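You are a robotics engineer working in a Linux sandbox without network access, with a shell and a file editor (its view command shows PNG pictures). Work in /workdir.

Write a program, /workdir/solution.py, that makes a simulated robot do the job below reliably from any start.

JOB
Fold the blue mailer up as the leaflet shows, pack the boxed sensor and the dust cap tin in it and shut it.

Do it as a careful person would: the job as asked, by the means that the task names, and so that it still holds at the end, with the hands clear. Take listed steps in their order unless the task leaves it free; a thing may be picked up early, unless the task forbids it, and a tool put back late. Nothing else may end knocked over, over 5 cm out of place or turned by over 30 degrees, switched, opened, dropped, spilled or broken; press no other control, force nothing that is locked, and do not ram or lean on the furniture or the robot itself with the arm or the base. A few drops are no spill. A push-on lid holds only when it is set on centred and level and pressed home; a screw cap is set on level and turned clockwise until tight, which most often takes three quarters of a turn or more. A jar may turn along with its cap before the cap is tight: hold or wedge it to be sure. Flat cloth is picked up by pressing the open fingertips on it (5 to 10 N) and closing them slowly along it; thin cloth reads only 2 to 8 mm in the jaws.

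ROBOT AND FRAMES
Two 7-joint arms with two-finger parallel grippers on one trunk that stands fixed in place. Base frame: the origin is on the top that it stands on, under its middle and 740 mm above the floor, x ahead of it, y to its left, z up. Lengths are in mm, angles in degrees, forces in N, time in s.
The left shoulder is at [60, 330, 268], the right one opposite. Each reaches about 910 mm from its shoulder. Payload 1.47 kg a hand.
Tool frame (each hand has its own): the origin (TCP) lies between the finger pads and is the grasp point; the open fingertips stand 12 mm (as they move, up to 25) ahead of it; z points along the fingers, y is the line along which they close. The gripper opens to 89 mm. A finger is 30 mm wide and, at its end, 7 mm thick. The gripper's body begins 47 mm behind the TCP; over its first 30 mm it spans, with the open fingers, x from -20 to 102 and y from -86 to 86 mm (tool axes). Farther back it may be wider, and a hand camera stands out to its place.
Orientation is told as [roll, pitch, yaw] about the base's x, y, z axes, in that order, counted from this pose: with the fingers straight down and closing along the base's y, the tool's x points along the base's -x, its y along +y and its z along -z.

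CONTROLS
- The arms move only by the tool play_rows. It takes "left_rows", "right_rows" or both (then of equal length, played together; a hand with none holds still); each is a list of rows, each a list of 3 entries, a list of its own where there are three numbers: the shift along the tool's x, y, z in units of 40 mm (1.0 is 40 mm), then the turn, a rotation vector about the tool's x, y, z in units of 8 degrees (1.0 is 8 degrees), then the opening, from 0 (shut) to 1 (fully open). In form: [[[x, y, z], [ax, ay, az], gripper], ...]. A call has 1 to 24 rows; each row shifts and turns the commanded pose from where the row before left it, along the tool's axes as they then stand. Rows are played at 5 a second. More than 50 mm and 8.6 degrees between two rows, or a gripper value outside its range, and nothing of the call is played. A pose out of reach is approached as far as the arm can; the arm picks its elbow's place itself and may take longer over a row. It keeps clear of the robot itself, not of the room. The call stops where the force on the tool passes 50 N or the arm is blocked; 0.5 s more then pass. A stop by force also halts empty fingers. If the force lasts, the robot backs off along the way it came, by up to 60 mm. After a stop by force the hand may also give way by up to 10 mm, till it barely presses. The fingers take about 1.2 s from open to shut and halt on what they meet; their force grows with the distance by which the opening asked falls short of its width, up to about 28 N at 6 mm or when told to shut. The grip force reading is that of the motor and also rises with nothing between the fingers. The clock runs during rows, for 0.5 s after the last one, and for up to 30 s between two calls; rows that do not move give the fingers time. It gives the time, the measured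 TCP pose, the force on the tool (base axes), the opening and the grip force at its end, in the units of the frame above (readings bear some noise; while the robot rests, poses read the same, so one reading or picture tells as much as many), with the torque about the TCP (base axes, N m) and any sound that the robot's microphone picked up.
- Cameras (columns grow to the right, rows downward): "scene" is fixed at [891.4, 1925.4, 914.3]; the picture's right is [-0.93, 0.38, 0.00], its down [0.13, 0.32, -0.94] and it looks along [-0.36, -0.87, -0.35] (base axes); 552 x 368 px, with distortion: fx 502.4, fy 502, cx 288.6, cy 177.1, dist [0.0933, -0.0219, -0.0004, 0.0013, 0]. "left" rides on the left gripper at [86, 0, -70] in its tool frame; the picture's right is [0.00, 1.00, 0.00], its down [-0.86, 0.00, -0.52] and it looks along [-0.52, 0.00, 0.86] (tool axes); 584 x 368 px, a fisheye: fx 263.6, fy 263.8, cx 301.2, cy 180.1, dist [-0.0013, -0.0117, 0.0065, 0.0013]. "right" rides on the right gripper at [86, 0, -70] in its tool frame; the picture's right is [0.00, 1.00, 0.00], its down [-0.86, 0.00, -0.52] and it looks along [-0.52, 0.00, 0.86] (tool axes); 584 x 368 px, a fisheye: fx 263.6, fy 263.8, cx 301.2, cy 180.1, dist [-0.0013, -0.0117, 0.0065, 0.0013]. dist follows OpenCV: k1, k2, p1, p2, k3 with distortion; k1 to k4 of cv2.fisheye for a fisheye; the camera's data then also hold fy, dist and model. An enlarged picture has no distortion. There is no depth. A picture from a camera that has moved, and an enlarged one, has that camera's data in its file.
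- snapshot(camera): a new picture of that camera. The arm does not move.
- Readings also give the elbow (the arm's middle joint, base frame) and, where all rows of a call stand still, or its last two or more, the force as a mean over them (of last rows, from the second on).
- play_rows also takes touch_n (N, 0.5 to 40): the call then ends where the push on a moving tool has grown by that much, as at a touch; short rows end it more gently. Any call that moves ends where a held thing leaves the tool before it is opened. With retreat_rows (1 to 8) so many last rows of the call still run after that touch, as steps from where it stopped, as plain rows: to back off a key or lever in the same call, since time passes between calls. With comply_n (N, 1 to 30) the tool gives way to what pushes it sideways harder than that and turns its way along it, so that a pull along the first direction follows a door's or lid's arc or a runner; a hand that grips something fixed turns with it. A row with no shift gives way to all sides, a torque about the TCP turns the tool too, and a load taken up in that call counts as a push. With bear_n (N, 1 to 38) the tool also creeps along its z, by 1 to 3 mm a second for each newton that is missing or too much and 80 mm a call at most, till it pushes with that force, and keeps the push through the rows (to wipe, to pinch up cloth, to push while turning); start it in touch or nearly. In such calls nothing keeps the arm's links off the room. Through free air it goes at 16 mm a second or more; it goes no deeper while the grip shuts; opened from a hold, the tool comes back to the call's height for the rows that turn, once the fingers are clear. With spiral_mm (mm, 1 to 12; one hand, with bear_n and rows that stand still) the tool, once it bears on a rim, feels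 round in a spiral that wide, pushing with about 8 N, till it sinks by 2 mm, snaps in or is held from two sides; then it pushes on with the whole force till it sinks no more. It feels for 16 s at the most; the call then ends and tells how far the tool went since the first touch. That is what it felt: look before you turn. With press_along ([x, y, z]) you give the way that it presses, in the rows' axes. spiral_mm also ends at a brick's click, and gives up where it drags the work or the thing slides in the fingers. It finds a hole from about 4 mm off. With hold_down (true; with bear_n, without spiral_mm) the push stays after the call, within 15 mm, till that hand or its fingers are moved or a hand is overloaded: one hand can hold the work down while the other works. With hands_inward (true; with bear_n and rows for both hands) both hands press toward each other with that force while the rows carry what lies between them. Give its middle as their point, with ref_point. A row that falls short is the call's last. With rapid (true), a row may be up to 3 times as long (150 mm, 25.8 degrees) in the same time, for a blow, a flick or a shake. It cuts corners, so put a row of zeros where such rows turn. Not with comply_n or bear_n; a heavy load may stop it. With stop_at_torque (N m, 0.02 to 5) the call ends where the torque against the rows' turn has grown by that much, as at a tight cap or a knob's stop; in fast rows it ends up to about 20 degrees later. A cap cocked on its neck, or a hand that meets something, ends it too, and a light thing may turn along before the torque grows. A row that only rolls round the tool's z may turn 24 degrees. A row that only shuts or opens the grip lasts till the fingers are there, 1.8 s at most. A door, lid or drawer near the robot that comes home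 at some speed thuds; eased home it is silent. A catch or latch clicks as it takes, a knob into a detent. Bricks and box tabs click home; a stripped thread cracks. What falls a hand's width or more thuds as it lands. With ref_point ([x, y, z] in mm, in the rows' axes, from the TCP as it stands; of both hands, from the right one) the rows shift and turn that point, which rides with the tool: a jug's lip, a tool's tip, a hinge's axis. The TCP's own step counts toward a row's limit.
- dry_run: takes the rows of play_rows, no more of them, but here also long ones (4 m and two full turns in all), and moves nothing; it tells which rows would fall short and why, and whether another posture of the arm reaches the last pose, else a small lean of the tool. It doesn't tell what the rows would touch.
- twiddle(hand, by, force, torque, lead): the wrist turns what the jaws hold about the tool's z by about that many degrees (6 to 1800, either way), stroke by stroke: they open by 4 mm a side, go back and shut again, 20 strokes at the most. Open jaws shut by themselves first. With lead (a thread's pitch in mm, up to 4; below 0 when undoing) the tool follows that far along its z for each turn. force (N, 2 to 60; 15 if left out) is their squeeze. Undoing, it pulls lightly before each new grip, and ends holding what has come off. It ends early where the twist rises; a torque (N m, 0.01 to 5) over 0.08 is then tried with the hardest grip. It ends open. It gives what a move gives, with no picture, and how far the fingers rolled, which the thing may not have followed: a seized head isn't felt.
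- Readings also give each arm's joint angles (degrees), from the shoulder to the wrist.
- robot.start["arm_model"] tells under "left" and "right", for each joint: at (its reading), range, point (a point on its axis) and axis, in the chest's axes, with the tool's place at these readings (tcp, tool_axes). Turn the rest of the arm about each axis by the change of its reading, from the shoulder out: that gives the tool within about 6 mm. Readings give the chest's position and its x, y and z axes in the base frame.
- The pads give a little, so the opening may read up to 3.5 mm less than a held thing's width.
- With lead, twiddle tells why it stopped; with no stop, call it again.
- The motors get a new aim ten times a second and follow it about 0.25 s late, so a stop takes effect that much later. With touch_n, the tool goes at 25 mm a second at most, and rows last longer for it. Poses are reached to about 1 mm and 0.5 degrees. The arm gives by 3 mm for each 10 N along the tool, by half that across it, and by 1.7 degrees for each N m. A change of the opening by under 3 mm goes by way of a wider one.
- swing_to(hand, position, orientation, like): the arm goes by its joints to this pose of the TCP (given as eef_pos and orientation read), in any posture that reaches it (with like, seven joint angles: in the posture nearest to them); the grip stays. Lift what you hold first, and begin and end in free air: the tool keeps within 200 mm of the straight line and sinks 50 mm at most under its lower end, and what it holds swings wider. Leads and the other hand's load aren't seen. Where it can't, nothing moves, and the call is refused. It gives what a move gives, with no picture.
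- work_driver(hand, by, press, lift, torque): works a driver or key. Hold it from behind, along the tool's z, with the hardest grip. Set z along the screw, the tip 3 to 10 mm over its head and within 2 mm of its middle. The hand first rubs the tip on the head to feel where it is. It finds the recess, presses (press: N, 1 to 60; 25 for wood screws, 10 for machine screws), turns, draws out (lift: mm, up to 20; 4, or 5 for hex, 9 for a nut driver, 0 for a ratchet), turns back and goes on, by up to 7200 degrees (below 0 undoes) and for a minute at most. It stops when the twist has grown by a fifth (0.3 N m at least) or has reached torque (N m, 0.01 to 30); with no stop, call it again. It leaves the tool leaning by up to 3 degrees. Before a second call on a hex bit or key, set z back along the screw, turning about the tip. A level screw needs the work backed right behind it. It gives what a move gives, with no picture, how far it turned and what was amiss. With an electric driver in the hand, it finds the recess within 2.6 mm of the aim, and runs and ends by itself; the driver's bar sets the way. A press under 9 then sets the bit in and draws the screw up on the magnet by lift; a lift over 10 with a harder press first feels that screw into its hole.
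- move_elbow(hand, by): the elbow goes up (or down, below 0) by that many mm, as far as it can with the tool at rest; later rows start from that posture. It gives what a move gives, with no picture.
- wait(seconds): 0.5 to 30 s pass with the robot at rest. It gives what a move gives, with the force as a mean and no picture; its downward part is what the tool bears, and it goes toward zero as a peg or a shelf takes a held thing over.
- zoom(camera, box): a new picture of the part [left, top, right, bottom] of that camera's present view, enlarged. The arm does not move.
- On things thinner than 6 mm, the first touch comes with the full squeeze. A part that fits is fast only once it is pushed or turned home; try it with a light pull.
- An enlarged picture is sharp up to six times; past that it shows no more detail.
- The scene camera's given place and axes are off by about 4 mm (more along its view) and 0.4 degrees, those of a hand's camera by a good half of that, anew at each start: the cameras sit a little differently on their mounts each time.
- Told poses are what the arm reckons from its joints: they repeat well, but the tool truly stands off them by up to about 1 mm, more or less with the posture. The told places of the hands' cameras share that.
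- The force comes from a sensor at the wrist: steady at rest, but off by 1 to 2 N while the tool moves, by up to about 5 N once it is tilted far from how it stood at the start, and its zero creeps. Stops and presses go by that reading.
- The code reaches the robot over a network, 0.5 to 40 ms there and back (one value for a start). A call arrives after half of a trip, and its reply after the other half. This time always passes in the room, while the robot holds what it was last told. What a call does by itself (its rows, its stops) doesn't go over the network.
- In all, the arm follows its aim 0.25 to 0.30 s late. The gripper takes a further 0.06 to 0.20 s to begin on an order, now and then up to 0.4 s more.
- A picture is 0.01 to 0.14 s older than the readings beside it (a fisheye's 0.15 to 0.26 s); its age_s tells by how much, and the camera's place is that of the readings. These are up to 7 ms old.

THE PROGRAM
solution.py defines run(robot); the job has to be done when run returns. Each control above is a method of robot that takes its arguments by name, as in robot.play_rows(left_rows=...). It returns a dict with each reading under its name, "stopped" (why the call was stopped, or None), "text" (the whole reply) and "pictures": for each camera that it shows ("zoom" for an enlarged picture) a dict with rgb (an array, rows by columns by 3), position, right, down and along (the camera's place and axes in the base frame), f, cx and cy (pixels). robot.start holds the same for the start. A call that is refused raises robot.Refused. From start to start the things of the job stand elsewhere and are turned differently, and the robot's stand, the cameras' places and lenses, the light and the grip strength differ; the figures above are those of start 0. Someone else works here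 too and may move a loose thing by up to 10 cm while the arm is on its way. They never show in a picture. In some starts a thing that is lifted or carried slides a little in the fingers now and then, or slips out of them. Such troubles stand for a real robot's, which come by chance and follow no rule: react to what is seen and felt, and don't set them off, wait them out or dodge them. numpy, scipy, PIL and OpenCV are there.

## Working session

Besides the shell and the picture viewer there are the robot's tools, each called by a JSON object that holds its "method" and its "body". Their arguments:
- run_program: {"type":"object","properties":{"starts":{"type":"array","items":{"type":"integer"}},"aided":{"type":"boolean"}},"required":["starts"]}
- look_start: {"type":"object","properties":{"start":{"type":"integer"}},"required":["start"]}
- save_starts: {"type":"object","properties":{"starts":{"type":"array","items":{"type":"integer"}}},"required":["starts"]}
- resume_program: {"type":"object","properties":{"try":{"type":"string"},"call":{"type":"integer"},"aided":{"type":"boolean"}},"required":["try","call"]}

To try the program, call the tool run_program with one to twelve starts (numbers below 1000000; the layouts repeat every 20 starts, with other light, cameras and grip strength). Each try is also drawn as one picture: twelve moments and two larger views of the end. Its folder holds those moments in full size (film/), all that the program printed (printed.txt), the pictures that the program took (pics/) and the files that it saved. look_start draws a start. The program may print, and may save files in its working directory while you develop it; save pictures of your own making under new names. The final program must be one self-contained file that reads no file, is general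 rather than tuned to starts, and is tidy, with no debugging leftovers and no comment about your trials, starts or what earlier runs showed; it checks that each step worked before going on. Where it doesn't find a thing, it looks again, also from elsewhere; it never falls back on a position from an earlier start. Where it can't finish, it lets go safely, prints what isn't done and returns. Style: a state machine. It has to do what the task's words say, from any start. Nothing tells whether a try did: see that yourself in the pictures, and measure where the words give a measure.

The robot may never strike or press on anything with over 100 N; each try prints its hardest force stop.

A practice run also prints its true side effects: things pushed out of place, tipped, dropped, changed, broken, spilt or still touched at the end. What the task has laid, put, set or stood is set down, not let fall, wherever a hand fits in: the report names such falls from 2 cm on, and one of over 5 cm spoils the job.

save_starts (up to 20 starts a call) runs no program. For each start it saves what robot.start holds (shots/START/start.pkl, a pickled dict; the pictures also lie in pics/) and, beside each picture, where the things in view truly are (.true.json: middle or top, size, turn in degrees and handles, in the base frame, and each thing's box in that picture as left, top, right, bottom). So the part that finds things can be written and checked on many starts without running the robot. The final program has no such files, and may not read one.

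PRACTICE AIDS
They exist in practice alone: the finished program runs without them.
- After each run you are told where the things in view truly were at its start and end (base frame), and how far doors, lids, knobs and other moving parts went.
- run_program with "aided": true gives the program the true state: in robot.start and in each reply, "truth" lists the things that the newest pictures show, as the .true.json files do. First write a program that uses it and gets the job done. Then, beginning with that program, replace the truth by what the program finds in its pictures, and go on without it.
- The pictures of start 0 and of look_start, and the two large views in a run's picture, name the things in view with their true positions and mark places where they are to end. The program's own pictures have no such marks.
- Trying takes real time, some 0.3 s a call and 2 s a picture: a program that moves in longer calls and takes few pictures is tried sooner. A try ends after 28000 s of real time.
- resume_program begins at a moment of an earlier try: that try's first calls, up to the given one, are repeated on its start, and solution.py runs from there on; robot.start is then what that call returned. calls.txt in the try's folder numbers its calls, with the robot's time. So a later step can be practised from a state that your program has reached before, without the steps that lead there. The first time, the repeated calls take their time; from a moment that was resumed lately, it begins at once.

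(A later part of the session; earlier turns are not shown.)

```bash
cd /workdir; cat src/a_geom.py src/b_arm.py
```

```text
"""Folds the blue mailer as its leaflet shows, packs the sensor and the tin, and shuts it.

Lengths are in mm and angles in degrees. The mailer's own frame has its origin under the middle
of the floor, y toward the lid and z up. A "place" is [x, y, yaw] in the base frame.
"""
import re
from collections import Counter, namedtuple
from contextlib import suppress
from itertools import islice, product
from operator import itemgetter

import cv2
import numpy as np
from scipy.sparse import csr_matrix
from scipy.sparse.csgraph import dijkstra
from scipy.spatial.transform import Rotation


# ---------------------------------------------------------------- geometry

def vec(*values):
    return np.array(values, float)


def unit(v):
    return np.asarray(v, float) / np.linalg.norm(v)


def sin(angle):
    return np.sin(np.radians(angle))


def cos(angle):
    return np.cos(np.radians(angle))


def wrap(angle, period=360):
    return (angle + period / 2) % period - period / 2


def rot_x(angle):
    c, s = cos(angle), sin(angle)
    return np.array([[1, 0, 0], [0, c, -s], [0, s, c]])


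def rot_y(angle):
    c, s = cos(angle), sin(angle)
    return np.array([[c, 0, s], [0, 1, 0], [-s, 0, c]])


def rot_z(angle):
    c, s = cos(angle), sin(angle)
    return np.array([[c, -s, 0], [s, c, 0], [0, 0, 1]])


def turn_matrix(rotvec):
    return Rotation.from_rotvec(rotvec, degrees=True).as_matrix()


def turn_vector(matrix):
    return Rotation.from_matrix(matrix).as_rotvec(degrees=True)


def heading(rot):
    return np.degrees(np.arctan2(rot[1, 0], rot[0, 0]))


def roll_pitch_yaw(rot):
    yaw = heading(rot)
    rest = rot_z(-yaw) @ rot
    return np.r_[np.degrees([np.arctan2(-rest[1, 2], rest[1, 1]), np.arctan2(-rest[2, 0], rest[0, 0])]), yaw]


def distance_to_segment(points, a, b):
    along = b - a
    t = np.clip(((points - a) * along).sum(-1) / ((along * along).sum(-1) + 1e-9), 0, 1)
    return np.linalg.norm(points - a - t[..., None] * along, axis=-1)


def to_base(place, points):
    return np.asarray(points, float) @ rot_z(place[2]).T + vec(place[0], place[1], 0)


def to_bases(places, points):
    """The same points of a thing, for each of its places."""
    x, y, yaw = places.T[..., None]
    a, b, z = points.T
    return np.stack([x + a * cos(yaw) - b * sin(yaw), y + a * sin(yaw) + b * cos(yaw), z + 0 * x], -1)


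def to_local(place, points):
    return (np.asarray(points, float) - vec(place[0], place[1], 0)) @ rot_z(place[2])


first = itemgetter(0)
UP, FRONT, BACK = vec(0, 0, 1), vec(0, -1, 0), vec(0, 1, 0)
TOOL_ZERO = np.diag([-1.0, 1.0, -1.0])
FULL_GAP = 88.8
CAMERA_SEAT = vec(86, 0, -70)

# tip is the point midway between the ends of the fingers, rot the tool's axes, gap the opening.
Pose = namedtuple("Pose", "tip rot gap")


def finger_length(gap):
    """How far the fingertips stand ahead of the TCP at this opening."""
    return np.sqrt(55.0 ** 2 - (gap / 2 - 9.0) ** 2) - 29.7


def tcp_of(pose):
    return pose.tip - pose.rot[:, 2] * finger_length(pose.gap)


def tool_axes(fingers, camera):
    z = unit(fingers)
    x = unit(camera - z * np.dot(camera, z))
    return np.column_stack([x, np.cross(z, x), z])


def upright(camera):
    return tool_axes(-UP, camera)


def shifted(pose, by):
    return pose._replace(tip=pose.tip + np.asarray(by, float))


def at_height(pose, z):
    return pose._replace(tip=vec(pose.tip[0], pose.tip[1], z))


def opened(pose, gap):
    return pose._replace(gap=gap)


def same_pose(a, b):
    return abs(a.tip - b.tip).max() < 1 and abs(a.rot - b.rot).max() < 0.01 and a.gap == b.gap


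def swung(pose, rot, about):
    return Pose(about + rot @ (pose.tip - about), rot @ pose.rot, pose.gap)


def placed(place, path):
    """A path given in a thing's own frame, in the base frame."""
    return [Pose(to_base(place, p.tip), rot_z(place[2]) @ p.rot, p.gap) for p in path]


def subdivided(path, step, turn):
    """The poses after the first one, with others put in so that no step is longer than given."""
    poses = []
    for a, b in zip(path, path[1:]):
        spin = turn_vector(a.rot.T @ b.rot)
        size = max(np.linalg.norm(b.tip - a.tip) / step, np.linalg.norm(spin) / turn,
                   abs(b.gap - a.gap) / 12)
        count = max(1, int(np.ceil(size - 1e-6)))
        for t in np.arange(1, count) / count:
            poses.append(Pose(a.tip + (b.tip - a.tip) * t, a.rot @ turn_matrix(spin * t),
                              a.gap + (b.gap - a.gap) * t))
        poses.append(b)
    return poses


class Trouble(Exception):
    """A step did not work."""


# ---------------------------------------------------------------- arms

# The trunk's post between the arms, as capsules: two ends and a radius.
POST = [(vec(0, 0, 0), vec(0, 0, 60), 47), (vec(-10, 0, 110), vec(-60, 0, 110), 55),
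        (vec(-40, 0, 100), vec(-200, 0, 900), 20)]
WRIST, ARM_SPAN = 247, 700   # from the TCP to the wrist, and from there to the shoulder at most
LINK_RADII = vec(62, 62, 58, 52, 52, 55, 52, 50, 50, 50, 48, 52)
HAND_RADII = np.r_[LINK_RADII[-4:], 24, 22, 20, 20, 14, 14]
LEAFLET = vec(96.5, 210, 265)   # it stands like a tent: half its depth, half its width, its height

# What the robot faces from one side of the table: the leaflet's place, and the x of the room's wall.
Backdrop = namedtuple("Backdrop", "leaflet wall")


def backdrop_room(backdrop, points):
    """How far the points are from the leaflet, the wall and the odds and ends that lie along it."""
    if backdrop is None:
        return np.full(points.shape[:-1], np.inf)
    x, y, z = np.moveaxis(abs(to_local(backdrop.leaflet, points)), -1, 0)
    beyond = np.array([0.94 * (x - LEAFLET[0] * (1 - z / LEAFLET[2])), y - LEAFLET[1], z - LEAFLET[2]])
    leaflet = np.linalg.norm(np.maximum(beyond, 0), axis=0) + np.minimum(beyond.max(0), 0)
    wall = backdrop.wall - points[..., 0]
    return np.minimum(leaflet, np.clip(z - 80, wall - 140, wall))


class Kinematics:
    """One arm's joints. Every method works on a stack of postures."""

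    def __init__(self, start, side):
        model = start["arm_model"][side]
        chest, origin = np.array(start["chest axes"]).T, np.array(start["chest position"])
        self.zero, self.limits = np.array(model["at"]), np.array(model["range"])
        self.points = np.array(model["point"]) @ chest.T + origin
        self.axes = np.array([unit(chest @ axis) for axis in model["axis"]])
        self.tcp = chest @ model["tcp"] + origin
        self.rot = chest @ Rotation.from_matrix(np.array(model["tool_axes"]).T).as_matrix()
        self.skews = np.array([np.cross(np.eye(3), axis) for axis in self.axes])
        self.foot = self.points[0] * vec(1, 1, 0)
        self.shoulder = self.foot + UP * 268

    def forward(self, q):
        """The TCP, the tool's axes, and each joint's point and axis."""
        angle = (q - self.zero)[:, :, None, None]
        turns = np.eye(3) + sin(angle) * self.skews + (1 - cos(angle)) * (self.skews @ self.skews)
        rot, shift = np.tile(np.eye(3), (len(q), 1, 1)), np.zeros((len(q), 3))
        points, axes = np.empty((2, len(q), 7, 3))
        for i in range(7):
            points[:, i], axes[:, i] = rot @ self.points[i] + shift, rot @ self.axes[i]
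            rot = rot @ turns[:, i]
            shift = points[:, i] - rot @ self.points[i]
        return rot @ self.tcp + shift, rot @ self.rot, points, axes

    def solve(self, pose, q, rounds):
        """The postures at this pose that lie nearest to q, and which of them reach it."""
        goal = tcp_of(pose)
        for _ in range(rounds):
            tcp, rot, points, axes = self.forward(q)
            spin = Rotation.from_matrix(pose.rot @ rot.transpose(0, 2, 1)).as_rotvec()
            error = np.hstack([(goal - tcp) / 300, spin])
            size = np.linalg.norm(error, axis=1)
            if size.max() < 5e-4:
                break
            columns = np.concatenate([np.cross(axes, tcp[:, None] - points) / 300, axes], 2)
            damping = (1e-4 + 0.03 * np.minimum(size, 1))[:, None, None] * np.eye(6)
            push = np.linalg.solve(columns.transpose(0, 2, 1) @ columns + damping, error[..., None])
            step = np.degrees(columns @ push)[..., 0]
            step *= np.minimum(1, 30 / (abs(step).max(1, keepdims=True) + 1e-9))
            q = np.clip(q + step, *self.limits.T)
        return q, size < 5e-3

    def links(self, q):
        """The middles of balls with LINK_RADII that fill the arm, from its foot to the gripper."""
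        tcp, rot, p, _ = self.forward(q)
        chain = [self.foot + UP * z + 0 * tcp for z in (50, 160, 268)]
        chain += [(p[:, 1] + p[:, 3]) / 2, p[:, 2], p[:, 3], (p[:, 3] + p[:, 4]) / 2, p[:, 4]]
        return np.stack(chain + [tcp - rot[:, :, 2] * d for d in (WRIST, 195, 145, 90)], 1)

    def room(self, q):
        """The least margin to the joints' ends, the robot itself, the table and things behind."""
        joints = np.minimum(q - self.limits[:, 0], self.limits[:, 1] - q) * vec(1, 1, 1, 2, 1, 1, 1)
        balls = self.links(q)
        outer = balls[:, 7:]
        column = distance_to_segment(outer, self.foot, self.foot + UP * 288) - 95
        upper_arm = distance_to_segment(outer, balls[:, 2:3], balls[:, 4:5]) - 95
        post = [distance_to_segment(balls[:, 5:9], a, b) - r - 45 for a, b, r in POST]
        table = balls[:, 5:9, 2] - vec(70, 55, 45, 45)
        behind = np.maximum(balls[:, 4:7, 2] - 310, balls[:, 4:7, 0] + 80)
        return np.hstack([joints, column, upper_arm, table, behind] + post).min(1)


def hand_balls(pose):
    """The middles of balls with HAND_RADII that fill the wrist, camera, knuckles and fingers."""
    knuckle, pad, end = 33 + 0.38 * pose.gap, pose.gap / 2 + 3, finger_length(pose.gap) - 14
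    local = [(0, 0, -d) for d in (WRIST, 195, 145, 90)]
    local += [(93, 0, -82), (-32, 0, -127), (0, knuckle, -52), (0, -knuckle, -52), (0, pad, end), (0, -pad, end)]
    return tcp_of(pose) + np.array(local) @ pose.rot.T


def gap_between(balls, radii, others, other_radii):
    distance = np.linalg.norm(balls[..., :, None, :] - others, axis=-1)
    return (distance - radii[:, None] - other_radii).min((-1, -2))


def hands_gap(poses, other_poses):
    """The least room between a hand in any of the poses and one in any of the others."""
    balls = np.array([hand_balls(pose) for pose in poses])
    return min(gap_between(balls, HAND_RADII, hand_balls(pose), HAND_RADII).min() for pose in other_poses)


Plan = namedtuple("Plan", "score postures")


class Hand:
    """Moves one gripper along paths of poses, and plans postures that reach them."""

    def __init__(self, session, side):
        self.session, self.side = session, side
        self.sign = 1 if side == "left" else -1
        self.arm = Kinematics(session.reading, side)
        self.other = self.backdrop = None
        self.gap = min(FULL_GAP, float(self.read("finger_gap")))
        self.mount_error = np.zeros(6)
        self.take_readings()

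    def read(self, name):
        return np.array(self.session.reading[f"{self.side}_{name}"], float)

    @property
    def measured(self):
        rot = Rotation.from_euler("xyz", self.read("orientation"), degrees=True).as_matrix() @ TOOL_ZERO
        gap = min(FULL_GAP, float(self.read("finger_gap")))
        return Pose(self.read("eef_pos") + rot[:, 2] * finger_length(gap), rot, gap)

    @property
    def pose(self):
        """The pose that the hand was last told."""
        return Pose(self.tcp + self.rot[:, 2] * finger_length(self.gap), self.rot, self.gap)

    @property
    def posture(self):
        return self.read("joint angles")[None]

    def take_readings(self):
        """Takes the measured pose for the commanded one; true while nothing pushes the hand."""
        self.tcp, self.rot = self.read("eef_pos"), self.measured.rot

    def play(self, rows, **options):
        reply = self.session.call("play_rows", **{f"{self.side}_rows": rows}, **options)
        if reply["stopped"] or "bear_n" in options or "out of reach" in reply["text"]:
            self.take_readings()
        return reply

    def row_to(self, pose, last_gap):
        # A very small change of the opening goes by way of a wider one, so it is put off.
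        if pose.gap == last_gap or min(abs(pose.gap - self.gap), abs(pose.gap - last_gap)) >= 4:
            self.gap = pose.gap
        tcp = tcp_of(opened(pose, self.gap))
        row = [(self.rot.T @ (tcp - self.tcp) / 40).tolist(),
               (turn_vector(self.rot.T @ pose.rot) / 8).tolist(), float(self.gap / FULL_GAP)]
        self.tcp, self.rot = tcp, pose.rot
        return row

    def move(self, path, step=35, turn=7, rest=0, **options):
        """Goes along the path, then rests for some rows. True if it ended at a touch."""
        path = list(path)
        while len(path) > 1 and same_pose(path[0], self.pose):
            path.pop(0)
        poses = subdivided([self.pose] + path, step, turn) + path[-1:] * rest
        for _ in range(len(poses) // 24 + 7):
            poses[:1] = subdivided([self.pose, poses[0]], step + 1, turn + 0.1)
            why = self.play([self.row_to(pose, path[-1].gap) for pose in poses[:24]], **options)["stopped"]
            if why and "held thing left" not in why:
                if "touch_n" in options:
                    return True
                raise Trouble(f"the {self.side} hand was stopped: {why}")
            row = re.search(r"row (\d+)", why or "row 25")
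            del poses[:int(row.group(1)) - 1 if row else 0]
            if not poses:
                return False
        raise Trouble(f"the {self.side} hand keeps being stopped")

    def grip(self, gap, rest=2):
        self.move([opened(self.pose, gap)], rest=rest)

    def press_down(self, force, rows=7, **options):
        still = [[0, 0, 0], [0, 0, 0], float(self.gap / FULL_GAP)]
        self.play([still] * rows, bear_n=force, press_along=(self.rot.T @ -UP).tolist(), **options)

    def bear(self, force, sideways=None):
        """Sinks from just above its work until it pushes down with the force, and stays like that.

        If a sideways push is given, that is then set too.
        """
        idle = self.read("force")
        for _ in range(9):
            felt = self.read("force") - idle
            missing = -UP * (force - felt[2])
            if sideways is not None and felt[2] > 0.7 * force:
                missing[:2] = (sideways + felt)[:2]
            if missing[2] > -2 and np.hypot(*missing[:2]) < 2.5:
                return
            self.move([shifted(self.pose, missing / vec(5, 5, 4))], step=3, rest=2)
        if felt[2] < 0.7 * force:
            raise Trouble(f"the {self.side} hand finds nothing to bear on")

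    def plan(self, path, beside=None):
        """The best way to follow the path, with the other arm in the postures `beside` if given."""
        wrist = tcp_of(path[0]) - path[0].rot[:, 2] * WRIST - self.arm.foot
        heading = np.degrees(np.arctan2(wrist[1], wrist[0])) * self.arm.axes[0, 2]
        seeds = [(heading - 0.7 * elbow, -20, elbow, 140, 0, 60, roll)
                 for elbow in (-60, -30, 0, 30, 60) for roll in (-120, 0, 120)]
        q, reached = self.arm.solve(path[0], np.array(seeds, float), 30)
        return self.follow(path, q[reached], beside)

    def plan_from(self, path, height, beside=None):
        return self.plan([self.above(path[0], height)] + path, beside)

    def above(self, pose, height):
        """The pose raised to the height, and drawn in toward the shoulder if it would be out of reach."""
        pose = at_height(pose, max(height, pose.tip[2]))
        *out, rise = hand_balls(pose)[0] - self.arm.shoulder
        excess = np.linalg.norm(out) - np.sqrt(max(0, (ARM_SPAN - 30) ** 2 - rise ** 2))
        return shifted(pose, -unit([*out, 0]) * np.clip(excess, 0, 70))

    def follow(self, path, q, beside):
        """Follows the path from each of the postures q, and gives the one with the most room."""
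        steps = path[:1] + subdivided([opened(pose, 40) for pose in path], 70, 14)
        score = np.full(len(q), min(25, self.hand_room(path + steps)), float)
        trail = np.empty((len(q), 0, 7))
        others = None if beside is None else self.other.arm.links(beside).reshape(-1, 3)
        for pose in steps:
            if not len(q):
                break
            after, reached = self.arm.solve(pose, q, 10)
            balls, radii = self.arm.links(after)[:, :-2], LINK_RADII[:-2]
            score = np.minimum(score, self.arm.room(after))
            score = np.minimum(score, (backdrop_room(self.backdrop, balls) - radii).min(1) - 15)
            if others is not None:
                gap = gap_between(balls, radii, others, np.tile(LINK_RADII, len(beside)))
                score = np.minimum(score, np.clip(gap / 3, gap - 25, gap))
            keep = reached & (abs(after - q).max(1) < 50) & (score > -10)
            trail = np.concatenate([trail, after[:, None]], 1)[keep]
            q, score = after[keep], score[keep]
        if not len(q):
            return Plan(-99, None)
        score -= 0.05 * abs(trail[:, 0, 2]) + 0.4 * np.maximum(abs(trail[..., 2:5:2]).max(1) - (60, 90), 0).sum(1)
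        best = np.argmax(score - 0.01 * abs(trail[:, 0] - self.posture).max(1))
        return Plan(score[best], trail[best])

    def hand_room(self, poses):
        return self.ball_room(np.array([hand_balls(pose) for pose in poses])).min()

    def ball_room(self, balls):
        """The margin of a hand's balls to the post, the arms' columns, the other shoulder and the backdrop."""
        columns = [(hand.arm.foot, hand.arm.foot + UP * 288, 60) for hand in (self, self.other)]
        shoulder = np.linalg.norm(balls[:, :5] - self.other.arm.shoulder, axis=-1) - vec(198, 198, 198, 198, 160)
        trunk = [distance_to_segment(balls[:, 3:], a, b) - r - HAND_RADII[3:] + 8 for a, b, r in POST + columns]
        return np.hstack([shoulder / 2, backdrop_room(self.backdrop, balls) - HAND_RADII - 10] + trunk).min(1)

    def rough_score(self, path, places):
        """A quick bound on the score of a path in a thing's frame, for each of the thing's places."""
        score = np.full(len(places), 25.0)
        for pose in path:
            left = score > -10
            balls = to_bases(places[left], hand_balls(pose))
            span = np.linalg.norm(balls[:, 0] - self.arm.shoulder, axis=1)
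            score[left] = np.min([score[left], self.ball_room(balls), (span - 190) / 2, (ARM_SPAN - span) / 3], 0)
        return score

    def swing(self, pose, posture):
        """Goes by the joints. False if the robot finds no way."""
        try:
            reply = self.session.call("swing_to", hand=self.side, like=posture.tolist(),
                                      position=tcp_of(opened(pose, self.gap)).tolist(),
                                      orientation=roll_pitch_yaw(pose.rot @ TOOL_ZERO).tolist())
        except self.session.robot.Refused:
            return False
        self.take_readings()
        if reply["stopped"]:
            raise Trouble(f"the {self.side} hand was stopped: {reply['stopped']}")
        return True

    def travel(self, path, height):
        """Goes over `height` to the start of the path, in a posture that reaches all of it."""
        above = opened(self.above(path[0], height), self.gap)
        work, beside = [above] + list(path), self.other.posture
        plan = self.plan(work, beside)
        if plan.postures is None:
            raise Trouble(f"the {self.side} hand cannot reach its work")
        self.take_readings()
        if self.pose.tip[2] < height - 5:
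            self.move([self.above(self.pose, height)], step=48)
        enough = min(plan.score, 18) - 3
        straight, way_in = [self.pose] + subdivided([self.pose, above], 50, 20), []
        if (self.follow([self.pose] + work, self.posture, beside).score < enough
                or self.hand_room(straight) < 15 or hands_gap(straight, [self.other.pose]) < 10):
            if self.backdrop:
                way_out, way_in, plan = self.detour(work, beside)
                self.move(way_out, step=48)
            self.take_posture(way_in + work, plan.postures[0], enough)
        self.move(way_in + [above, path[0]], step=48, turn=8.4)
        if np.linalg.norm(self.measured.tip - path[0].tip) > 15:
            raise Trouble(f"the {self.side} hand did not get to its work")

    def take_posture(self, path, posture, enough):
        """Goes to the start of the path by a swing, or else by rows and then by a small swing."""
        if not self.swing(path[0], posture):
            self.move(self.joint_way(path[0], posture), step=48, turn=8.4)
            if self.follow(path, self.posture, self.other.posture).score < enough:
                self.swing(path[0], posture)

    def ways_clear(self, pose):
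        """Short ways from the pose that lead up, in toward the shoulder or round to the hand's own side."""
        balls = hand_balls(pose)
        lowest, out = (balls[:, 2] - HAND_RADII).min(), (balls[0] - self.arm.foot) * vec(1, 1, 0)
        ends = [shifted(pose, UP * max(0, height - lowest) - unit(out) * max(0, np.linalg.norm(out) - span))
                for height, span in ((325, 430), (325, 300), (420, 300), (220, 520), (220, 350), (0, 700), (0, 350))]
        arc = [swung(ends[0], rot_z(angle * self.sign), self.arm.foot) for angle in (0, 20, 40)]
        return [[end] for end in ends] + [arc]

    def detour(self, work, beside):
        """The ways to and from a swing that stays clear of the backdrop, and the plan from there on."""
        exits = [(way, self.follow([self.pose] + way, self.posture, beside)) for way in self.ways_clear(self.pose)]
        entries = [(way[::-1], self.plan(way[::-1] + work, beside)) for way in self.ways_clear(work[0])]
        best = (-10,)
        for (way_out, leaving), (way_in, plan) in product(exits, entries):
            if leaving.postures is not None and plan.postures is not None:
                room = self.swing_room(leaving.postures[-1], plan.postures[0])
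                score = min(room - 40, plan.score, leaving.score + 10, 15) - len(way_out + way_in) / 4
                best = max(best, (score, way_out, way_in, plan), key=first)
        if len(best) == 1:
            raise Trouble(f"the {self.side} hand has no way round the leaflet")
        return best[1:]

    def swing_room(self, start, end):
        """The arm's margin to the backdrop while its joints turn from one posture to another."""
        postures = np.linspace(start, end, 20)
        tcps, rots, _, _ = self.arm.forward(postures)
        hand = [hand_balls(Pose(tcp + rot[:, 2] * 25, rot, FULL_GAP)) for tcp, rot in zip(tcps, rots)]
        return min((backdrop_room(self.backdrop, np.array(hand)) - HAND_RADII).min(),
                   (backdrop_room(self.backdrop, self.arm.links(postures)) - LINK_RADII).min())

    def joint_way(self, goal, posture):
        """Poses that lead to the goal as the joints would, but without sinking on the way."""
        change = posture - self.posture
        share = np.linspace(0, 1, int(abs(change).max() / 20) + 3)[1:-1]
        tcps, rots, _, _ = self.arm.forward(self.posture + change * share[:, None])
        tips = tcps + rots[:, :, 2] * finger_length(self.gap)
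        tips[:, 2] = np.maximum(tips[:, 2], np.interp(share, [0, 1], [self.pose.tip[2], goal.tip[2]]))
        return [Pose(tip, rot, self.gap) for tip, rot in zip(tips, rots)] + [goal]


class Session:
    """The robot, its newest readings and the clicks that it has heard."""

    def __init__(self, robot):
        self.robot, self.reading, self.clicks = robot, robot.start, 0

    def call(self, control, **arguments):
        reply = getattr(self.robot, control)(**arguments)
        if "left_eef_pos" in reply:
            self.reading = reply
        heard = re.search(r"heard:(.*)", reply.get("text", ""))
        self.clicks += heard.group(1).count("click") if heard else 0
        return reply

    def wait(self, seconds):
        self.call("wait", seconds=seconds)
```

```bash
cd /workdir; sed -n 1,560p src/e_job.py
```

```text
# ---------------------------------------------------------------- the job

# Where the mailer is worked on, which hand holds its front wall there, and how.
Station = namedtuple("Station", "place holder grip")
# A piece of work and what it asks of a station. `usual` is the station on an open table, and
# `holds` are the holders and grips that would do. `folds` are the shapes that the mailer takes.
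# The free hand must manage one path of each list in `work`, the holder one of each in `after`,
# and the holder must be able to turn the front wall to the angle `bend`.
Task = namedtuple("Task", "name usual holds folds work after bend", defaults=[90])
SIDES = ("left", "right")


def front_wall_task():
    usual = Station(vec(260, 80, 100), "left", Grip(0, 1))
    lifts = [front_lift_path(x, camera) for x, camera in product((30, -30), (-1, 1))]
    holds = [floor_press_path(0, azimuth, camera) for azimuth, camera in product((25, 90, 155), (-1, 1))]
    folds = [{"front": angle} for angle in (0, 20, 90)]
    return Task("front wall", usual, list(product(SIDES, [usual.grip])), folds, [lifts], [holds])


def back_wall_task():
    usual, spare = Station(vec(298, 100, 184), "left", Grip(-40, -1)), Grip(55, -1)
    folds = [{"front": 90, "outer-": 20, "back": angle} for angle in (10, 45, 90, 145)]
    lever = [under_lid(0, 100)] + [under_lid(a) for a in range(0, 131, 26)] + sum(back_wall_push()[:2], [])
    return Task("back wall", usual, list(product(SIDES, (usual.grip, spare))), folds, [[lever]],
                [[path[1:] for path in floor_hold_paths(spare)], flap_hold_paths()])


def set_task(usual):
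    holds = [(side, Grip(x, camera)) for side, x, camera in product(SIDES, (-40, 40), (-1, 1))]
    return Task("set", usual, holds, [{"front": 90}], [], [], 146)


def side_task(side):
    usual = Station(vec(260, -30 * side, 90 - 20 * side), SIDES[side > 0], Grip(-55 * side, -side))
    work = sum([*ear_path(side, 1), *ear_path(side, -1), back_wall_nudge(side)[0], *side_wall_paths(side)], [])
    return Task(f"side {side}", usual, list(product(SIDES, [usual.grip])), [{"outer" + suffix(side): 20}], [[work]], [])


def lid_task(side):
    usual = Station(vec(270, -80 * side, 90 - 30 * side), SIDES[side > 0], Grip(0, -side))
    work = sum(wing_path(side) + (tuck_path(side) if side < 0 else ()), [])
    return Task(f"lid {side}", usual, list(product(SIDES, [usual.grip])), [{}], [[work]], [])


def pack_task(usual):
    inside = [Pose(vec(x, 0, z), nodding(FRONT, 8), 78) for x, z in ((-37, 150), (-17, 8), (29, 8), (29, 150))]
    return Task("pack", usual, [("right", usual.grip)], [{}], [], [[inside]])


def shut_task(usual):
    return Task("shut", usual, list(product(SIDES, [usual.grip])), [{}], [[backstop_path()]], [[sum(shut_paths(0), [])]])


FRONT_WALL_TASK, BACK_WALL_TASK = front_wall_task(), back_wall_task()
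SET_TASK = set_task(BACK_WALL_TASK.usual)
SIDE_TASKS = {side: side_task(side) for side in (-1, 1)}
LID_TASKS = {side: lid_task(side) for side in (-1, 1)}
PACK_TASK, SHUT_TASK = pack_task(SIDE_TASKS[1].usual), shut_task(LID_TASKS[-1].usual)
PARKING = {SENSOR.name: vec(295, -280), TIN.name: vec(290, -370)}
ASIDE = -278              # the y beyond which an item is out of the mailer's way
HANDOVER = vec(260, 80)   # within reach of both hands
POST_FRONT = 60           # the x behind which the post is in the arms' way
LANE = 210                # the x along which a hand passes between the post and the leaflet
SENSOR_SPOT, TIN_SPOT = vec(-37, 0), vec(29, 1)
GOOD_SCORE, FAIR_SCORE = 15, 2
HOLD_FORCE, LIGHT_HOLD_FORCE, DRAG_FORCE = 27, 16, 8
SIDE_CREASES = ("outer", "top", "inner")

Hold = namedtuple("Hold", "hand grip place")
# Where an item is carried: the tool's axes there, the way, how high it is lifted and where it lands.
Goal = namedtuple("Goal", "rot way lift floor")


def partner(item):
    return TIN if item is SENSOR else SENSOR


class Workbench:
    """Both hands, what they know of the things, and the skills that several steps share."""

    def __init__(self, robot):
        self.session = Session(robot)
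        self.left, self.right = self.hands = Hand(self.session, "left"), Hand(self.session, "right")
        self.left.other, self.right.other = self.right, self.left
        self.mailer = self.table = self.bare = self.hold = None
        self.items, self.stations = {}, {}
        self.views = []
        self.front_rest = 50
        self.retry = 0

    # ---- moving

    @property
    def clear_height(self):
        return 350 if self.mailer is None else max(130, self.mailer.outline()[:, 2].max() + 80)

    @property
    def backdrop(self):
        return self.left.backdrop

    def is_holding(self, hand):
        return self.hold is not None and self.hold.hand is hand

    def stand_back(self, hand, path=()):
        """Takes the hand out to its side, clear of the path, where its camera overlooks the table."""
        for x, y in ((290, 480), (160, 630)):
            rest = Pose(vec(x, y * hand.sign, 340), upright((cos(20), sin(20) * hand.sign, 0)), FULL_GAP)
            if all(np.hypot(*(pose.tip - pose.rot[:, 2] * back - rest.tip)[:2]) > 260
                   for pose in path for back in (0, WRIST)):
                break
        if np.linalg.norm(hand.pose.tip - rest.tip) > 10:
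            hand.travel([rest], self.clear_height)

    def go(self, hand, path):
        """Brings the hand to the start of the path; the other one makes room unless it holds."""
        if not self.is_holding(hand.other):
            self.stand_back(hand.other, path)
        hand.travel(path, self.clear_height)

    def approach(self, hand, path):
        """Like go, but a hand that is already near goes straight."""
        if np.linalg.norm(hand.pose.tip - path[0].tip) < 130:
            hand.move(path[:1])
        else:
            self.go(hand, path)

    def withdraw(self):
        """Opens the hands a little and draws them back and up, wherever they are."""
        if self.hold:
            self.hold = None
            self.mailer.expect("front", self.front_rest, 15)
        for hand in self.hands:
            hand.take_readings()
            if hand.pose.tip[2] > self.clear_height - 10:
                continue
            away = unit((hand.pose.tip - hand.rot[:, 2] * 100 - to_base(self.mailer.place, (0, 30, 0))) * (1, 1, 0))
            try:
                hand.grip(min(FULL_GAP, hand.measured.gap + 16) if hand.measured.gap > 1.5 else 0)
                out = backed_off(hand.pose, 45)
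                hand.move([out, shifted(out, away * 50 + UP * 40)])
            except Trouble:
                continue

    # ---- looking

    def snap(self, hands=None):
        self.session.wait(0.5)
        self.views = [View(hand, self.session.call("snapshot", camera=hand.side)["pictures"][hand.side])
                      for hand in hands or self.hands]
        return self.views

    def look(self, moved=8, tolerance=2.0):
        """Fits the mailer to both cameras' present views. False if they don't pin it down."""
        views = self.snap()
        for spread in (moved, 30, 70):
            fit = fit_mailer(views, self.mailer.shape, np.r_[spread, spread, spread / 3, self.mailer.slack])
            if fit.agreement > 0.55:
                self.mailer.shape = fit.shape
                return fit.doubt[:2].max() < tolerance
        return False

    def decide(self, guesses, moved=8):
        """Takes, of several guesses at some creases' angles, the one that explains the views best."""
        views = self.snap()
        for spread in (moved, 30, 70):
            fits = []
            for guess in guesses:
                self.mailer.expect_all(guess)
                fit = fit_mailer(views, self.mailer.shape, np.r_[spread, spread, spread / 3, self.mailer.slack])
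                fits.append((fit.overlap, fit, self.mailer.slack.copy()))
            _, fit, slack = max(fits, key=first)
            if fit.agreement > 0.35:
                self.mailer.shape, self.mailer.slack = fit.shape, slack
                return
        raise Trouble("the mailer is not seen as it should be")

    def viewpoints(self, hand, azimuths, distance):
        """Poses within reach from which the hand's camera sees the mailer, one for each azimuth."""
        middle = to_base(self.mailer.place, (0, 25, 0))
        for azimuth in azimuths:
            for aside in (0, 100, 200):
                pose = viewing(middle + vec(0, aside * hand.sign, 0), azimuth, distance)
                if hands_gap([pose], [hand.other.pose]) > 60 and hand.plan([pose], hand.other.posture).score > 12:
                    yield pose
                    break

    def free_hand(self):
        if self.hold:
            return self.hold.hand.other
        return min(self.hands, key=lambda hand: np.hypot(*(hand.pose.tip - self.mailer.place)[:2]))

    def inspect(self, moved=8, hand=None):
        """Looks at the mailer from close above its front, or else from other sides."""
        hand, front = hand or self.free_hand(), self.mailer.place[2] - 90
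        if not self.is_holding(hand.other):
            self.stand_back(hand.other)
        for pose in self.viewpoints(hand, front + vec(0, 45, -45, 90, -90), self.clear_height + 100):
            self.go(hand, [pose])
            if self.look(moved):
                return
        raise Trouble("the mailer is not seen as it should be")

    def locate(self, moved=8):
        if not self.look(moved, tolerance=0.6):
            self.inspect(moved)

    def expect_unmoved(self, within=25):
        before = self.mailer.place
        self.look(4)
        if np.linalg.norm(self.mailer.place - before) > within:
            raise Trouble("the mailer has been moved")

    def overlooks(self):
        """Views of the whole table, each pair from another place."""
        for x, y in ((330, 260), (260, 170), (300, 420)):
            free = [hand for hand in self.hands if not self.is_holding(hand)]
            for hand in sorted(free, key=lambda hand: -hand.sign * hand.pose.tip[1], reverse=True):
                hand.travel([Pose(vec(x, y * hand.sign, 360), upright((1, 0, 0)), FULL_GAP)], 350)
            yield TableMap(self.snap())

    def look_ahead(self):
        """Finds out whether the robot faces the leaflet and the wall, or has them at its back."""
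        for hand in sorted(self.hands, key=lambda hand: hand.sign * hand.pose.tip[1]):
            hand.travel([Pose(vec(280, 230 * hand.sign, 370), upright((-1, 0, 0)), FULL_GAP)], 370)
        table = TableMap(self.snap())
        leaflet, score = table.seek_leaflet()
        if score > 0.55:
            self.left.backdrop = self.right.backdrop = Backdrop(leaflet, table.far_edge(leaflet[0] + LEAFLET[0]))

    def spot_item(self, item, table):
        place, score = table.seek_item(item)
        if score > 0.45:
            self.items[item.name] = place
        return score > 0.45

    def seek_item(self, item):
        if not (self.spot_item(item, TableMap(self.views))
                or any(self.spot_item(item, table) for table in self.overlooks())):
            raise Trouble(f"the {item.name} is nowhere to be seen")

    def refine_item(self, item, view):
        """Measures the item in a close view. False if it is not about where it was thought."""
        guess = self.items[item.name]
        on_card = np.linalg.norm(self.mailer.outline()[:, :2] - guess[:2], axis=1).min() < 15 or self.is_inside(item)
        place, share = fit_item(view, item, guess, CARD if on_card else 0)
        if share > 0.5:
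            self.items[item.name] = place
        return share > 0.5

    def in_mailer(self, item):
        """The item's place in the mailer's frame."""
        place = self.items[item.name]
        return np.r_[to_local(self.mailer.place, (*place[:2], 0))[:2], place[2] - self.mailer.place[2]]

    def is_inside(self, item):
        return (abs(self.in_mailer(item)[:2]) < vec(65, 40)).all()

    def drag(self, goal):
        """One stroke of the open fingertips on the flat blank; it follows them most of the way."""
        start = self.mailer.place
        shift = (goal - start)[:2] * 130 / max(100, np.linalg.norm((goal - start)[:2]))
        end = start + np.r_[shift, np.clip(wrap(goal[2] - start[2]), -20, 20)]
        best = (FAIR_SCORE, None, None)
        spots = ((0, 0), (0, -70), (110, 0), (-110, 0), (0, 130))
        for spot, lean, hand, azimuth in product(spots, (0, 15), self.hands, range(0, 360, 90)):
            press = Pose(vec(*spot, CARD + lean / 4), nodding((cos(azimuth), sin(azimuth), 0), lean), 60)
            path = placed(start, [at_height(press, 50), shifted(press, UP * 4)]) + placed(end, [press])
            if min(pose.tip[0] for pose in path) > POST_FRONT:
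                best = max(best, (hand.plan_from(path, self.clear_height).score, hand, path), key=first)
            if best[0] > GOOD_SCORE:
                break
        _, hand, path = best
        if hand is None:
            return False
        self.go(hand, path)
        self.expect_unmoved()
        hand.move(path[1:2], rest=2)
        idle = hand.read("force")[2]
        stroke, done = subdivided(path[1:], 6, 2), 0
        with suppress(Trouble):
            for done, pose in enumerate(stroke, 1):
                hand.bear(DRAG_FORCE - (hand.read("force")[2] - idle))
                hand.move([at_height(pose, hand.pose.tip[2])], rest=2)
        hand.move([at_height(hand.pose, 20), at_height(hand.pose, 200)])
        self.mailer.shape[:3] = start + 0.75 * (end - start) * done / len(stroke)
        self.locate(30)
        return True

    def shove(self, places, edge, inward):
        """Pushes the flat blank through the places by its edge. False if no hand can."""
        for hand, azimuth in product(self.hands, range(0, 360, 90)):
            path = push_path(places, edge, inward, azimuth)
            if (min(pose.tip[0] for pose in path) > POST_FRONT and hand.hand_room(path) > 8
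                    and hand.plan_from(path, self.clear_height).score > 8):
                break
        else:
            return False
        self.go(hand, path)
        self.expect_unmoved(8)
        hand.move(path[1:2], rest=2)
        hand.move(path[2:], step=10, turn=2.5)
        hand.move([at_height(hand.pose, 200)])
        self.mailer.shape[:3] = places[-1]
        self.locate(30)
        return True

    def slide_toward(self, goal):
        """One stroke that brings the flat blank nearer. A push at its edge turns it better than a drag."""
        start = self.mailer.place
        if not self.backdrop:
            return self.drag(goal)
        plan = Floorplan(goal, self.mailer_room(Floorplan.PLACES, [{}]) + 15, 3)
        strokes = [(np.linspace(start, start + length * rot_z(azimuth)[:, 0], 5), None)
                   for length, azimuth in product((30, 60, 100), range(0, 360, 30))]
        strokes += [(pushed(start, *edge)[:count], edge) for edge in EDGES for count in (4, 7, 10, 13, 17)]
        least = min(15, self.mailer_room(start[None], [{}])[0])
        for places, edge in sorted(strokes, key=lambda stroke: plan.cost_at(stroke[0][-1])):
            if self.mailer_room(places, [{}]).min() >= least:
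                if self.shove(places, *edge) if edge else self.drag(places[-1]):
                    return True
        return False

    # ---- finding room for the mailer in front of the backdrop

    def mailer_room(self, places, folds):
        """The mailer's margin at each place. Flat card slides under the post and the arms' feet."""
        points = np.unique(np.vstack([self.mailer.outline_with(fold)[::3] for fold in folds]).round(), axis=0)
        raised = points[:, 2] > 10
        rounds = [(hand.arm.foot, 70, raised) for hand in self.hands] + [(vec(0, 0), 55, raised)]
        rounds += [(self.items[item.name], 50, slice(None)) for item in (SENSOR, TIN) if not self.is_inside(item)]
        room = []
        for part in np.array_split(places, len(places) // 500 + 1):
            spots = to_bases(part, points)
            gaps = [np.linalg.norm(spots[:, which, :2] - middle[:2], axis=-1) - radius for middle, radius, which in rounds]
            room.append(np.hstack([backdrop_room(self.backdrop, spots)] + gaps).min(1))
        return np.concatenate(room)

    def carrying_room(self, places):
        """The margin of the mailer with its front wall up, and of a hand that pinches that wall."""
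        pinches = [hand.rough_score([pinching(Grip(x, camera))], places)
                   for hand, x, camera in product(self.hands, (-45, 45), (-1, 1))]
        return np.minimum(self.mailer_room(places, [{}, {"front": 90}]), 10 + np.max(pinches, 0))

    def floorplan(self):
        return Floorplan(self.mailer.place, self.carrying_room(Floorplan.PLACES))

    def station(self, task):
        if self.backdrop and task.name not in self.stations:
            self.stations[task.name] = self.seek_station(task)
        return self.stations.get(task.name, task.usual)

    def seek_station(self, task):
        """Of the places where there is room for the task, a good one that is not far to carry."""
        places = Floorplan.PLACES
        tolls = self.floorplan().cost / 150 + np.linalg.norm(places[:, :2] - HANDOVER, axis=1) / 40
        room = self.mailer_room(places, task.folds)
        places, tolls, room = places[room > 5], tolls[room > 5], room[room > 5]
        options = []
        for side, grip in task.holds:
            bounds = np.minimum(room, self.rough_score(task, getattr(self, side), grip, places))
            options += [(bound - toll, toll, Station(place, side, grip))
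                        for bound, toll, place in zip(bounds, tolls, places) if bound > -10]
        best, station = -np.inf, None
        for promise, toll, option in sorted(options, key=first, reverse=True)[:200]:
            if promise > best + 2:
                best, station = max((best, station), (self.station_score(task, option) - toll, option), key=first)
        if station:
            place, best = climb(lambda place: min(GOOD_SCORE, self.station_score(task, station._replace(place=place))),
                                station.place, vec(10, 10, 6), 1)
        if best < FAIR_SCORE:
            raise Trouble("there is no room for this step")
        return station._replace(place=place)

    def demands(self, task, holder, grip):
        """Each hand with a list of paths, of which it must manage one."""
        pinch = pinch_path(grip, self.mailer["front"], 0) + [pinching(grip, task.bend)]
        return list(product([holder], [[pinch]] + task.after)) + list(product([holder.other], task.work))

    def rough_score(self, task, holder, grip, places):
        return np.min([np.max([hand.rough_score(path, places) for path in paths], 0)
                       for hand, paths in self.demands(task, holder, grip)], 0)

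    def station_score(self, task, station):
        place, holder = station.place, getattr(self, station.holder)
        score, posture = self.mailer_room(place[None], task.folds)[0], None
        for hand, paths in self.demands(task, holder, station.grip):
            beside = None if hand is holder else posture
            plans = [(hand.plan_from(placed(place, path), self.clear_height, beside), hand.rough_score(path, place[None])[0])
                     for path in paths]
            plan, bound = max(plans, key=lambda pair: min(pair[0].score, pair[1]))
            score = min(score, plan.score, bound)
            if score < -10:
                break
            posture = plan.postures[-1:]
        return score

    # ---- holding the mailer by its front wall

    def way_to_pinch(self, grip):
        return self.mailer.path(pinch_path(grip, self.mailer["front"], self.mailer["floor"]))

    def pinch(self, hand, grip, later):
        """Pinches the front wall in a posture that can go on along the later path."""
        for _ in range(3):
            path = self.way_to_pinch(grip)
            self.go(hand, [shifted(path[0], UP * 30)] + path + later)
            before = self.mailer.place
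            self.look(4)
            if np.linalg.norm(self.mailer.place - before) < 12:
                break
        path = self.way_to_pinch(grip)
        hand.move(path[:2])
        hand.move(path[2:3], rest=3)
        self.hold = Hold(hand, grip, self.mailer.place)
        if not 1.2 < hand.measured.gap < 6:
            raise Trouble("the front wall is not between the fingers")
        hand.move(path[3:])
        self.mailer.expect_all({"front": (90, 2), "floor": (0, 0)})

    def carry(self, places):
        """Slides the pinched mailer through the places. False if it did not keep up with the hand."""
        hand, grip, _ = self.hold
        hand.move(carry_path(places, grip), step=25, turn=5)
        self.hold = Hold(hand, grip, places[-1])
        self.move_hold([pinching(grip)])
        self.mailer.shape[:3] = places[-1]
        held = hand.measured.gap > 1.2
        if not held:
            self.mailer.expect("front", 75, 20)
        self.locate(3 if held else 70)
        return held and (abs(self.mailer.place - places[-1]) < vec(6, 6, 3)).all()

    def move_hold(self, path, **options):
        self.hold.hand.move(placed(self.hold.place, path), **options)

    def let_go(self):
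        if self.hold:
            hand, ahead = self.hold.hand, rot_z(self.hold.place[2]) @ FRONT
            hand.grip(24, rest=1)
            hand.move([shifted(hand.pose, UP * 38), shifted(hand.pose, UP * 48 + ahead * 50)])
            self.hold = None
            self.mailer.expect("front", self.front_rest, 4 + (90 - self.front_rest) / 3)
            if 8 < self.mailer["back"] < 40:
                self.mailer.expect("floor", self.mailer["back"] / 2, self.mailer["back"] / 2)

    def legs(self, station):
        """Carries toward the station, the better ones first: hand, grip, places, and whether it ends there."""
        start, holder = self.mailer.place, getattr(self, station.holder)
        short = wrap(station.place[2] - start[2])
        ways = ([self.floorplan().way_to(station.place)] if self.backdrop else
                [way_between(start, station.place, turn) for turn in (short, short - np.copysign(360, short))])
        for share, way in product((1, 0.75, 0.5, 0.25, 0.12), ways):
            if share == 1:
                yield holder, station.grip, way, True
            if np.linalg.norm(way[-1] - start) > 20:
                for hand, x, camera in product((holder, holder.other), (-45, 45), (-1, 1)):
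                    yield hand, Grip(x, camera), way[:max(1, int(len(way) * share))], False

    def next_leg(self, station, bend):
        best = (FAIR_SCORE, None)
        for hand, grip, places, last in self.legs(station):
            later = carry_path(places, grip) + placed(places[-1], [pinching(grip, bend if last else 90)])
            score = hand.plan_from(self.way_to_pinch(grip) + later, self.clear_height).score
            best = max(best, (score, (hand, grip, places, later, last)), key=first)
            if best[0] > 3 * FAIR_SCORE:
                break
        if best[1] is None:
            raise Trouble("neither hand can carry the mailer from where it is")
        return best[1]

    def is_at(self, station):
        return (abs(Floorplan.offset(self.mailer.place, station.place)) < vec(15, 15, 7)).all()

    def bring_to(self, task):
        """Ends with the mailer held at the task's station. Gives the hand that is free to work."""
        station = self.station(task)
        holder = getattr(self, station.holder)
        if self.hold and self.hold[:2] == (holder, station.grip) and self.is_at(station):
            return holder.other
        for _ in range(7):
            self.let_go()
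            self.locate()
            hand, grip, places, later, last = self.next_leg(station, task.bend)
            self.pinch(hand, grip, later)
            if self.carry(places) and last:
                return holder.other
        raise Trouble("the mailer does not get to its place")

    def leave_at(self, task):
        """Ends with the mailer standing free at the task's station. Gives that station's holder."""
        station = self.station(task)
        if not self.is_at(station):
            self.bring_to(task)
        self.let_go()
        return getattr(self, station.holder)

    # ---- moving the items

    def pick_path(self, item, rot):
        place, low = self.items[item.name], 5.5 + 16 * np.hypot(*rot[:2, 2])
        return [Pose(vec(place[0], place[1], z), rot, gap) for z, gap in
                ((110, 78), (32, 78), (low, 78), (low, item.width - 12))]

    def finger_room(self, item, pose):
        other = partner(item)
        rim = to_base(self.items[other.name], [(x, y, 0) for x, y in other.outline])
        pads = [at_height(pose, 0).tip + pose.rot[:, 1] * s * 46 + pose.rot[:, 0] * t * 12 for s in (1, -1) for t in (1, -1)]
        return min(distance_to_segment(np.array(pads), a, b).min() for a, b in zip(rim, np.roll(rim, 1, 0)))

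    def transfer_path(self, item, turn, goal):
        """Picks the item, turns it by `turn` on the goal's way and sets it down."""
        pick = self.pick_path(item, rot_z(-turn) @ goal.rot)
        low, shut = pick[-1].tip[2], pick[-1].gap
        over = [Pose(vec(x, y, low + goal.lift), goal.rot, shut) for x, y in goal.way]
        down = at_height(over[-1], low + goal.floor - 0.3)
        return pick + [at_height(pick[-1], low + goal.lift)] + over + [down, opened(down, item.width + 6)]

    def plan_transfer(self, item, goals):
        """The hand, turn and goal that suit best. The fingers close across the item's width."""
        options = []
        for hand, goal in product(self.hands if self.retry == 2 else self.hands[::-1], goals):
            along = heading(goal.rot) - self.items[item.name][2]
            for turn in sorted(wrap(along + np.arange(0, 360, 45 if item is TIN else 180)), key=abs):
                path = self.transfer_path(item, turn, goal)
                score = min(hand.plan(path).score, 3 * (self.finger_room(item, path[2]) - 3))
                options.append((score, hand, turn, goal))
                if score > (FAIR_SCORE if self.retry else GOOD_SCORE):
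                    return options[-1]
        return max(options, key=first)

    def pick(self, item, goals):
        """Lifts the item. Gives the hand that has it, and its path from there to one of the goals."""
        for _ in range(4):
            score, hand, turn, goal = self.plan_transfer(item, goals)
            if score < 0:
                raise Trouble(f"the {item.name} is out of reach")
            self.go(hand, self.transfer_path(item, turn, goal))
            before = self.items[item.name]
            if not self.refine_item(item, self.snap([hand])[0]):
                self.seek_item(item)
                continue
            change = self.items[item.name] - before
            if np.linalg.norm(change) > 25:
                continue
            path = self.transfer_path(item, turn - change[2], goal)
            hand.move(path[:2])
            if hand.move(path[2:3], step=5, touch_n=12) and hand.measured.tip[2] > path[2].tip[2] + 7:
                hand.move(path[:1])
                continue
            hand.move(path[3:4], rest=2)
            hand.move(path[4:5], step=25)
            if self.has_item(hand, item):
                return hand, path[4:]
            hand.move(path[:1])
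        raise Trouble(f"the {item.name} could not be picked up")

    def carried(self, item, start, end):
        """The item's place after the hand has carried it from one pose to another."""
        return np.r_[end.tip[:2], self.items[item.name][2] + heading(end.rot) - heading(start.rot)]
```

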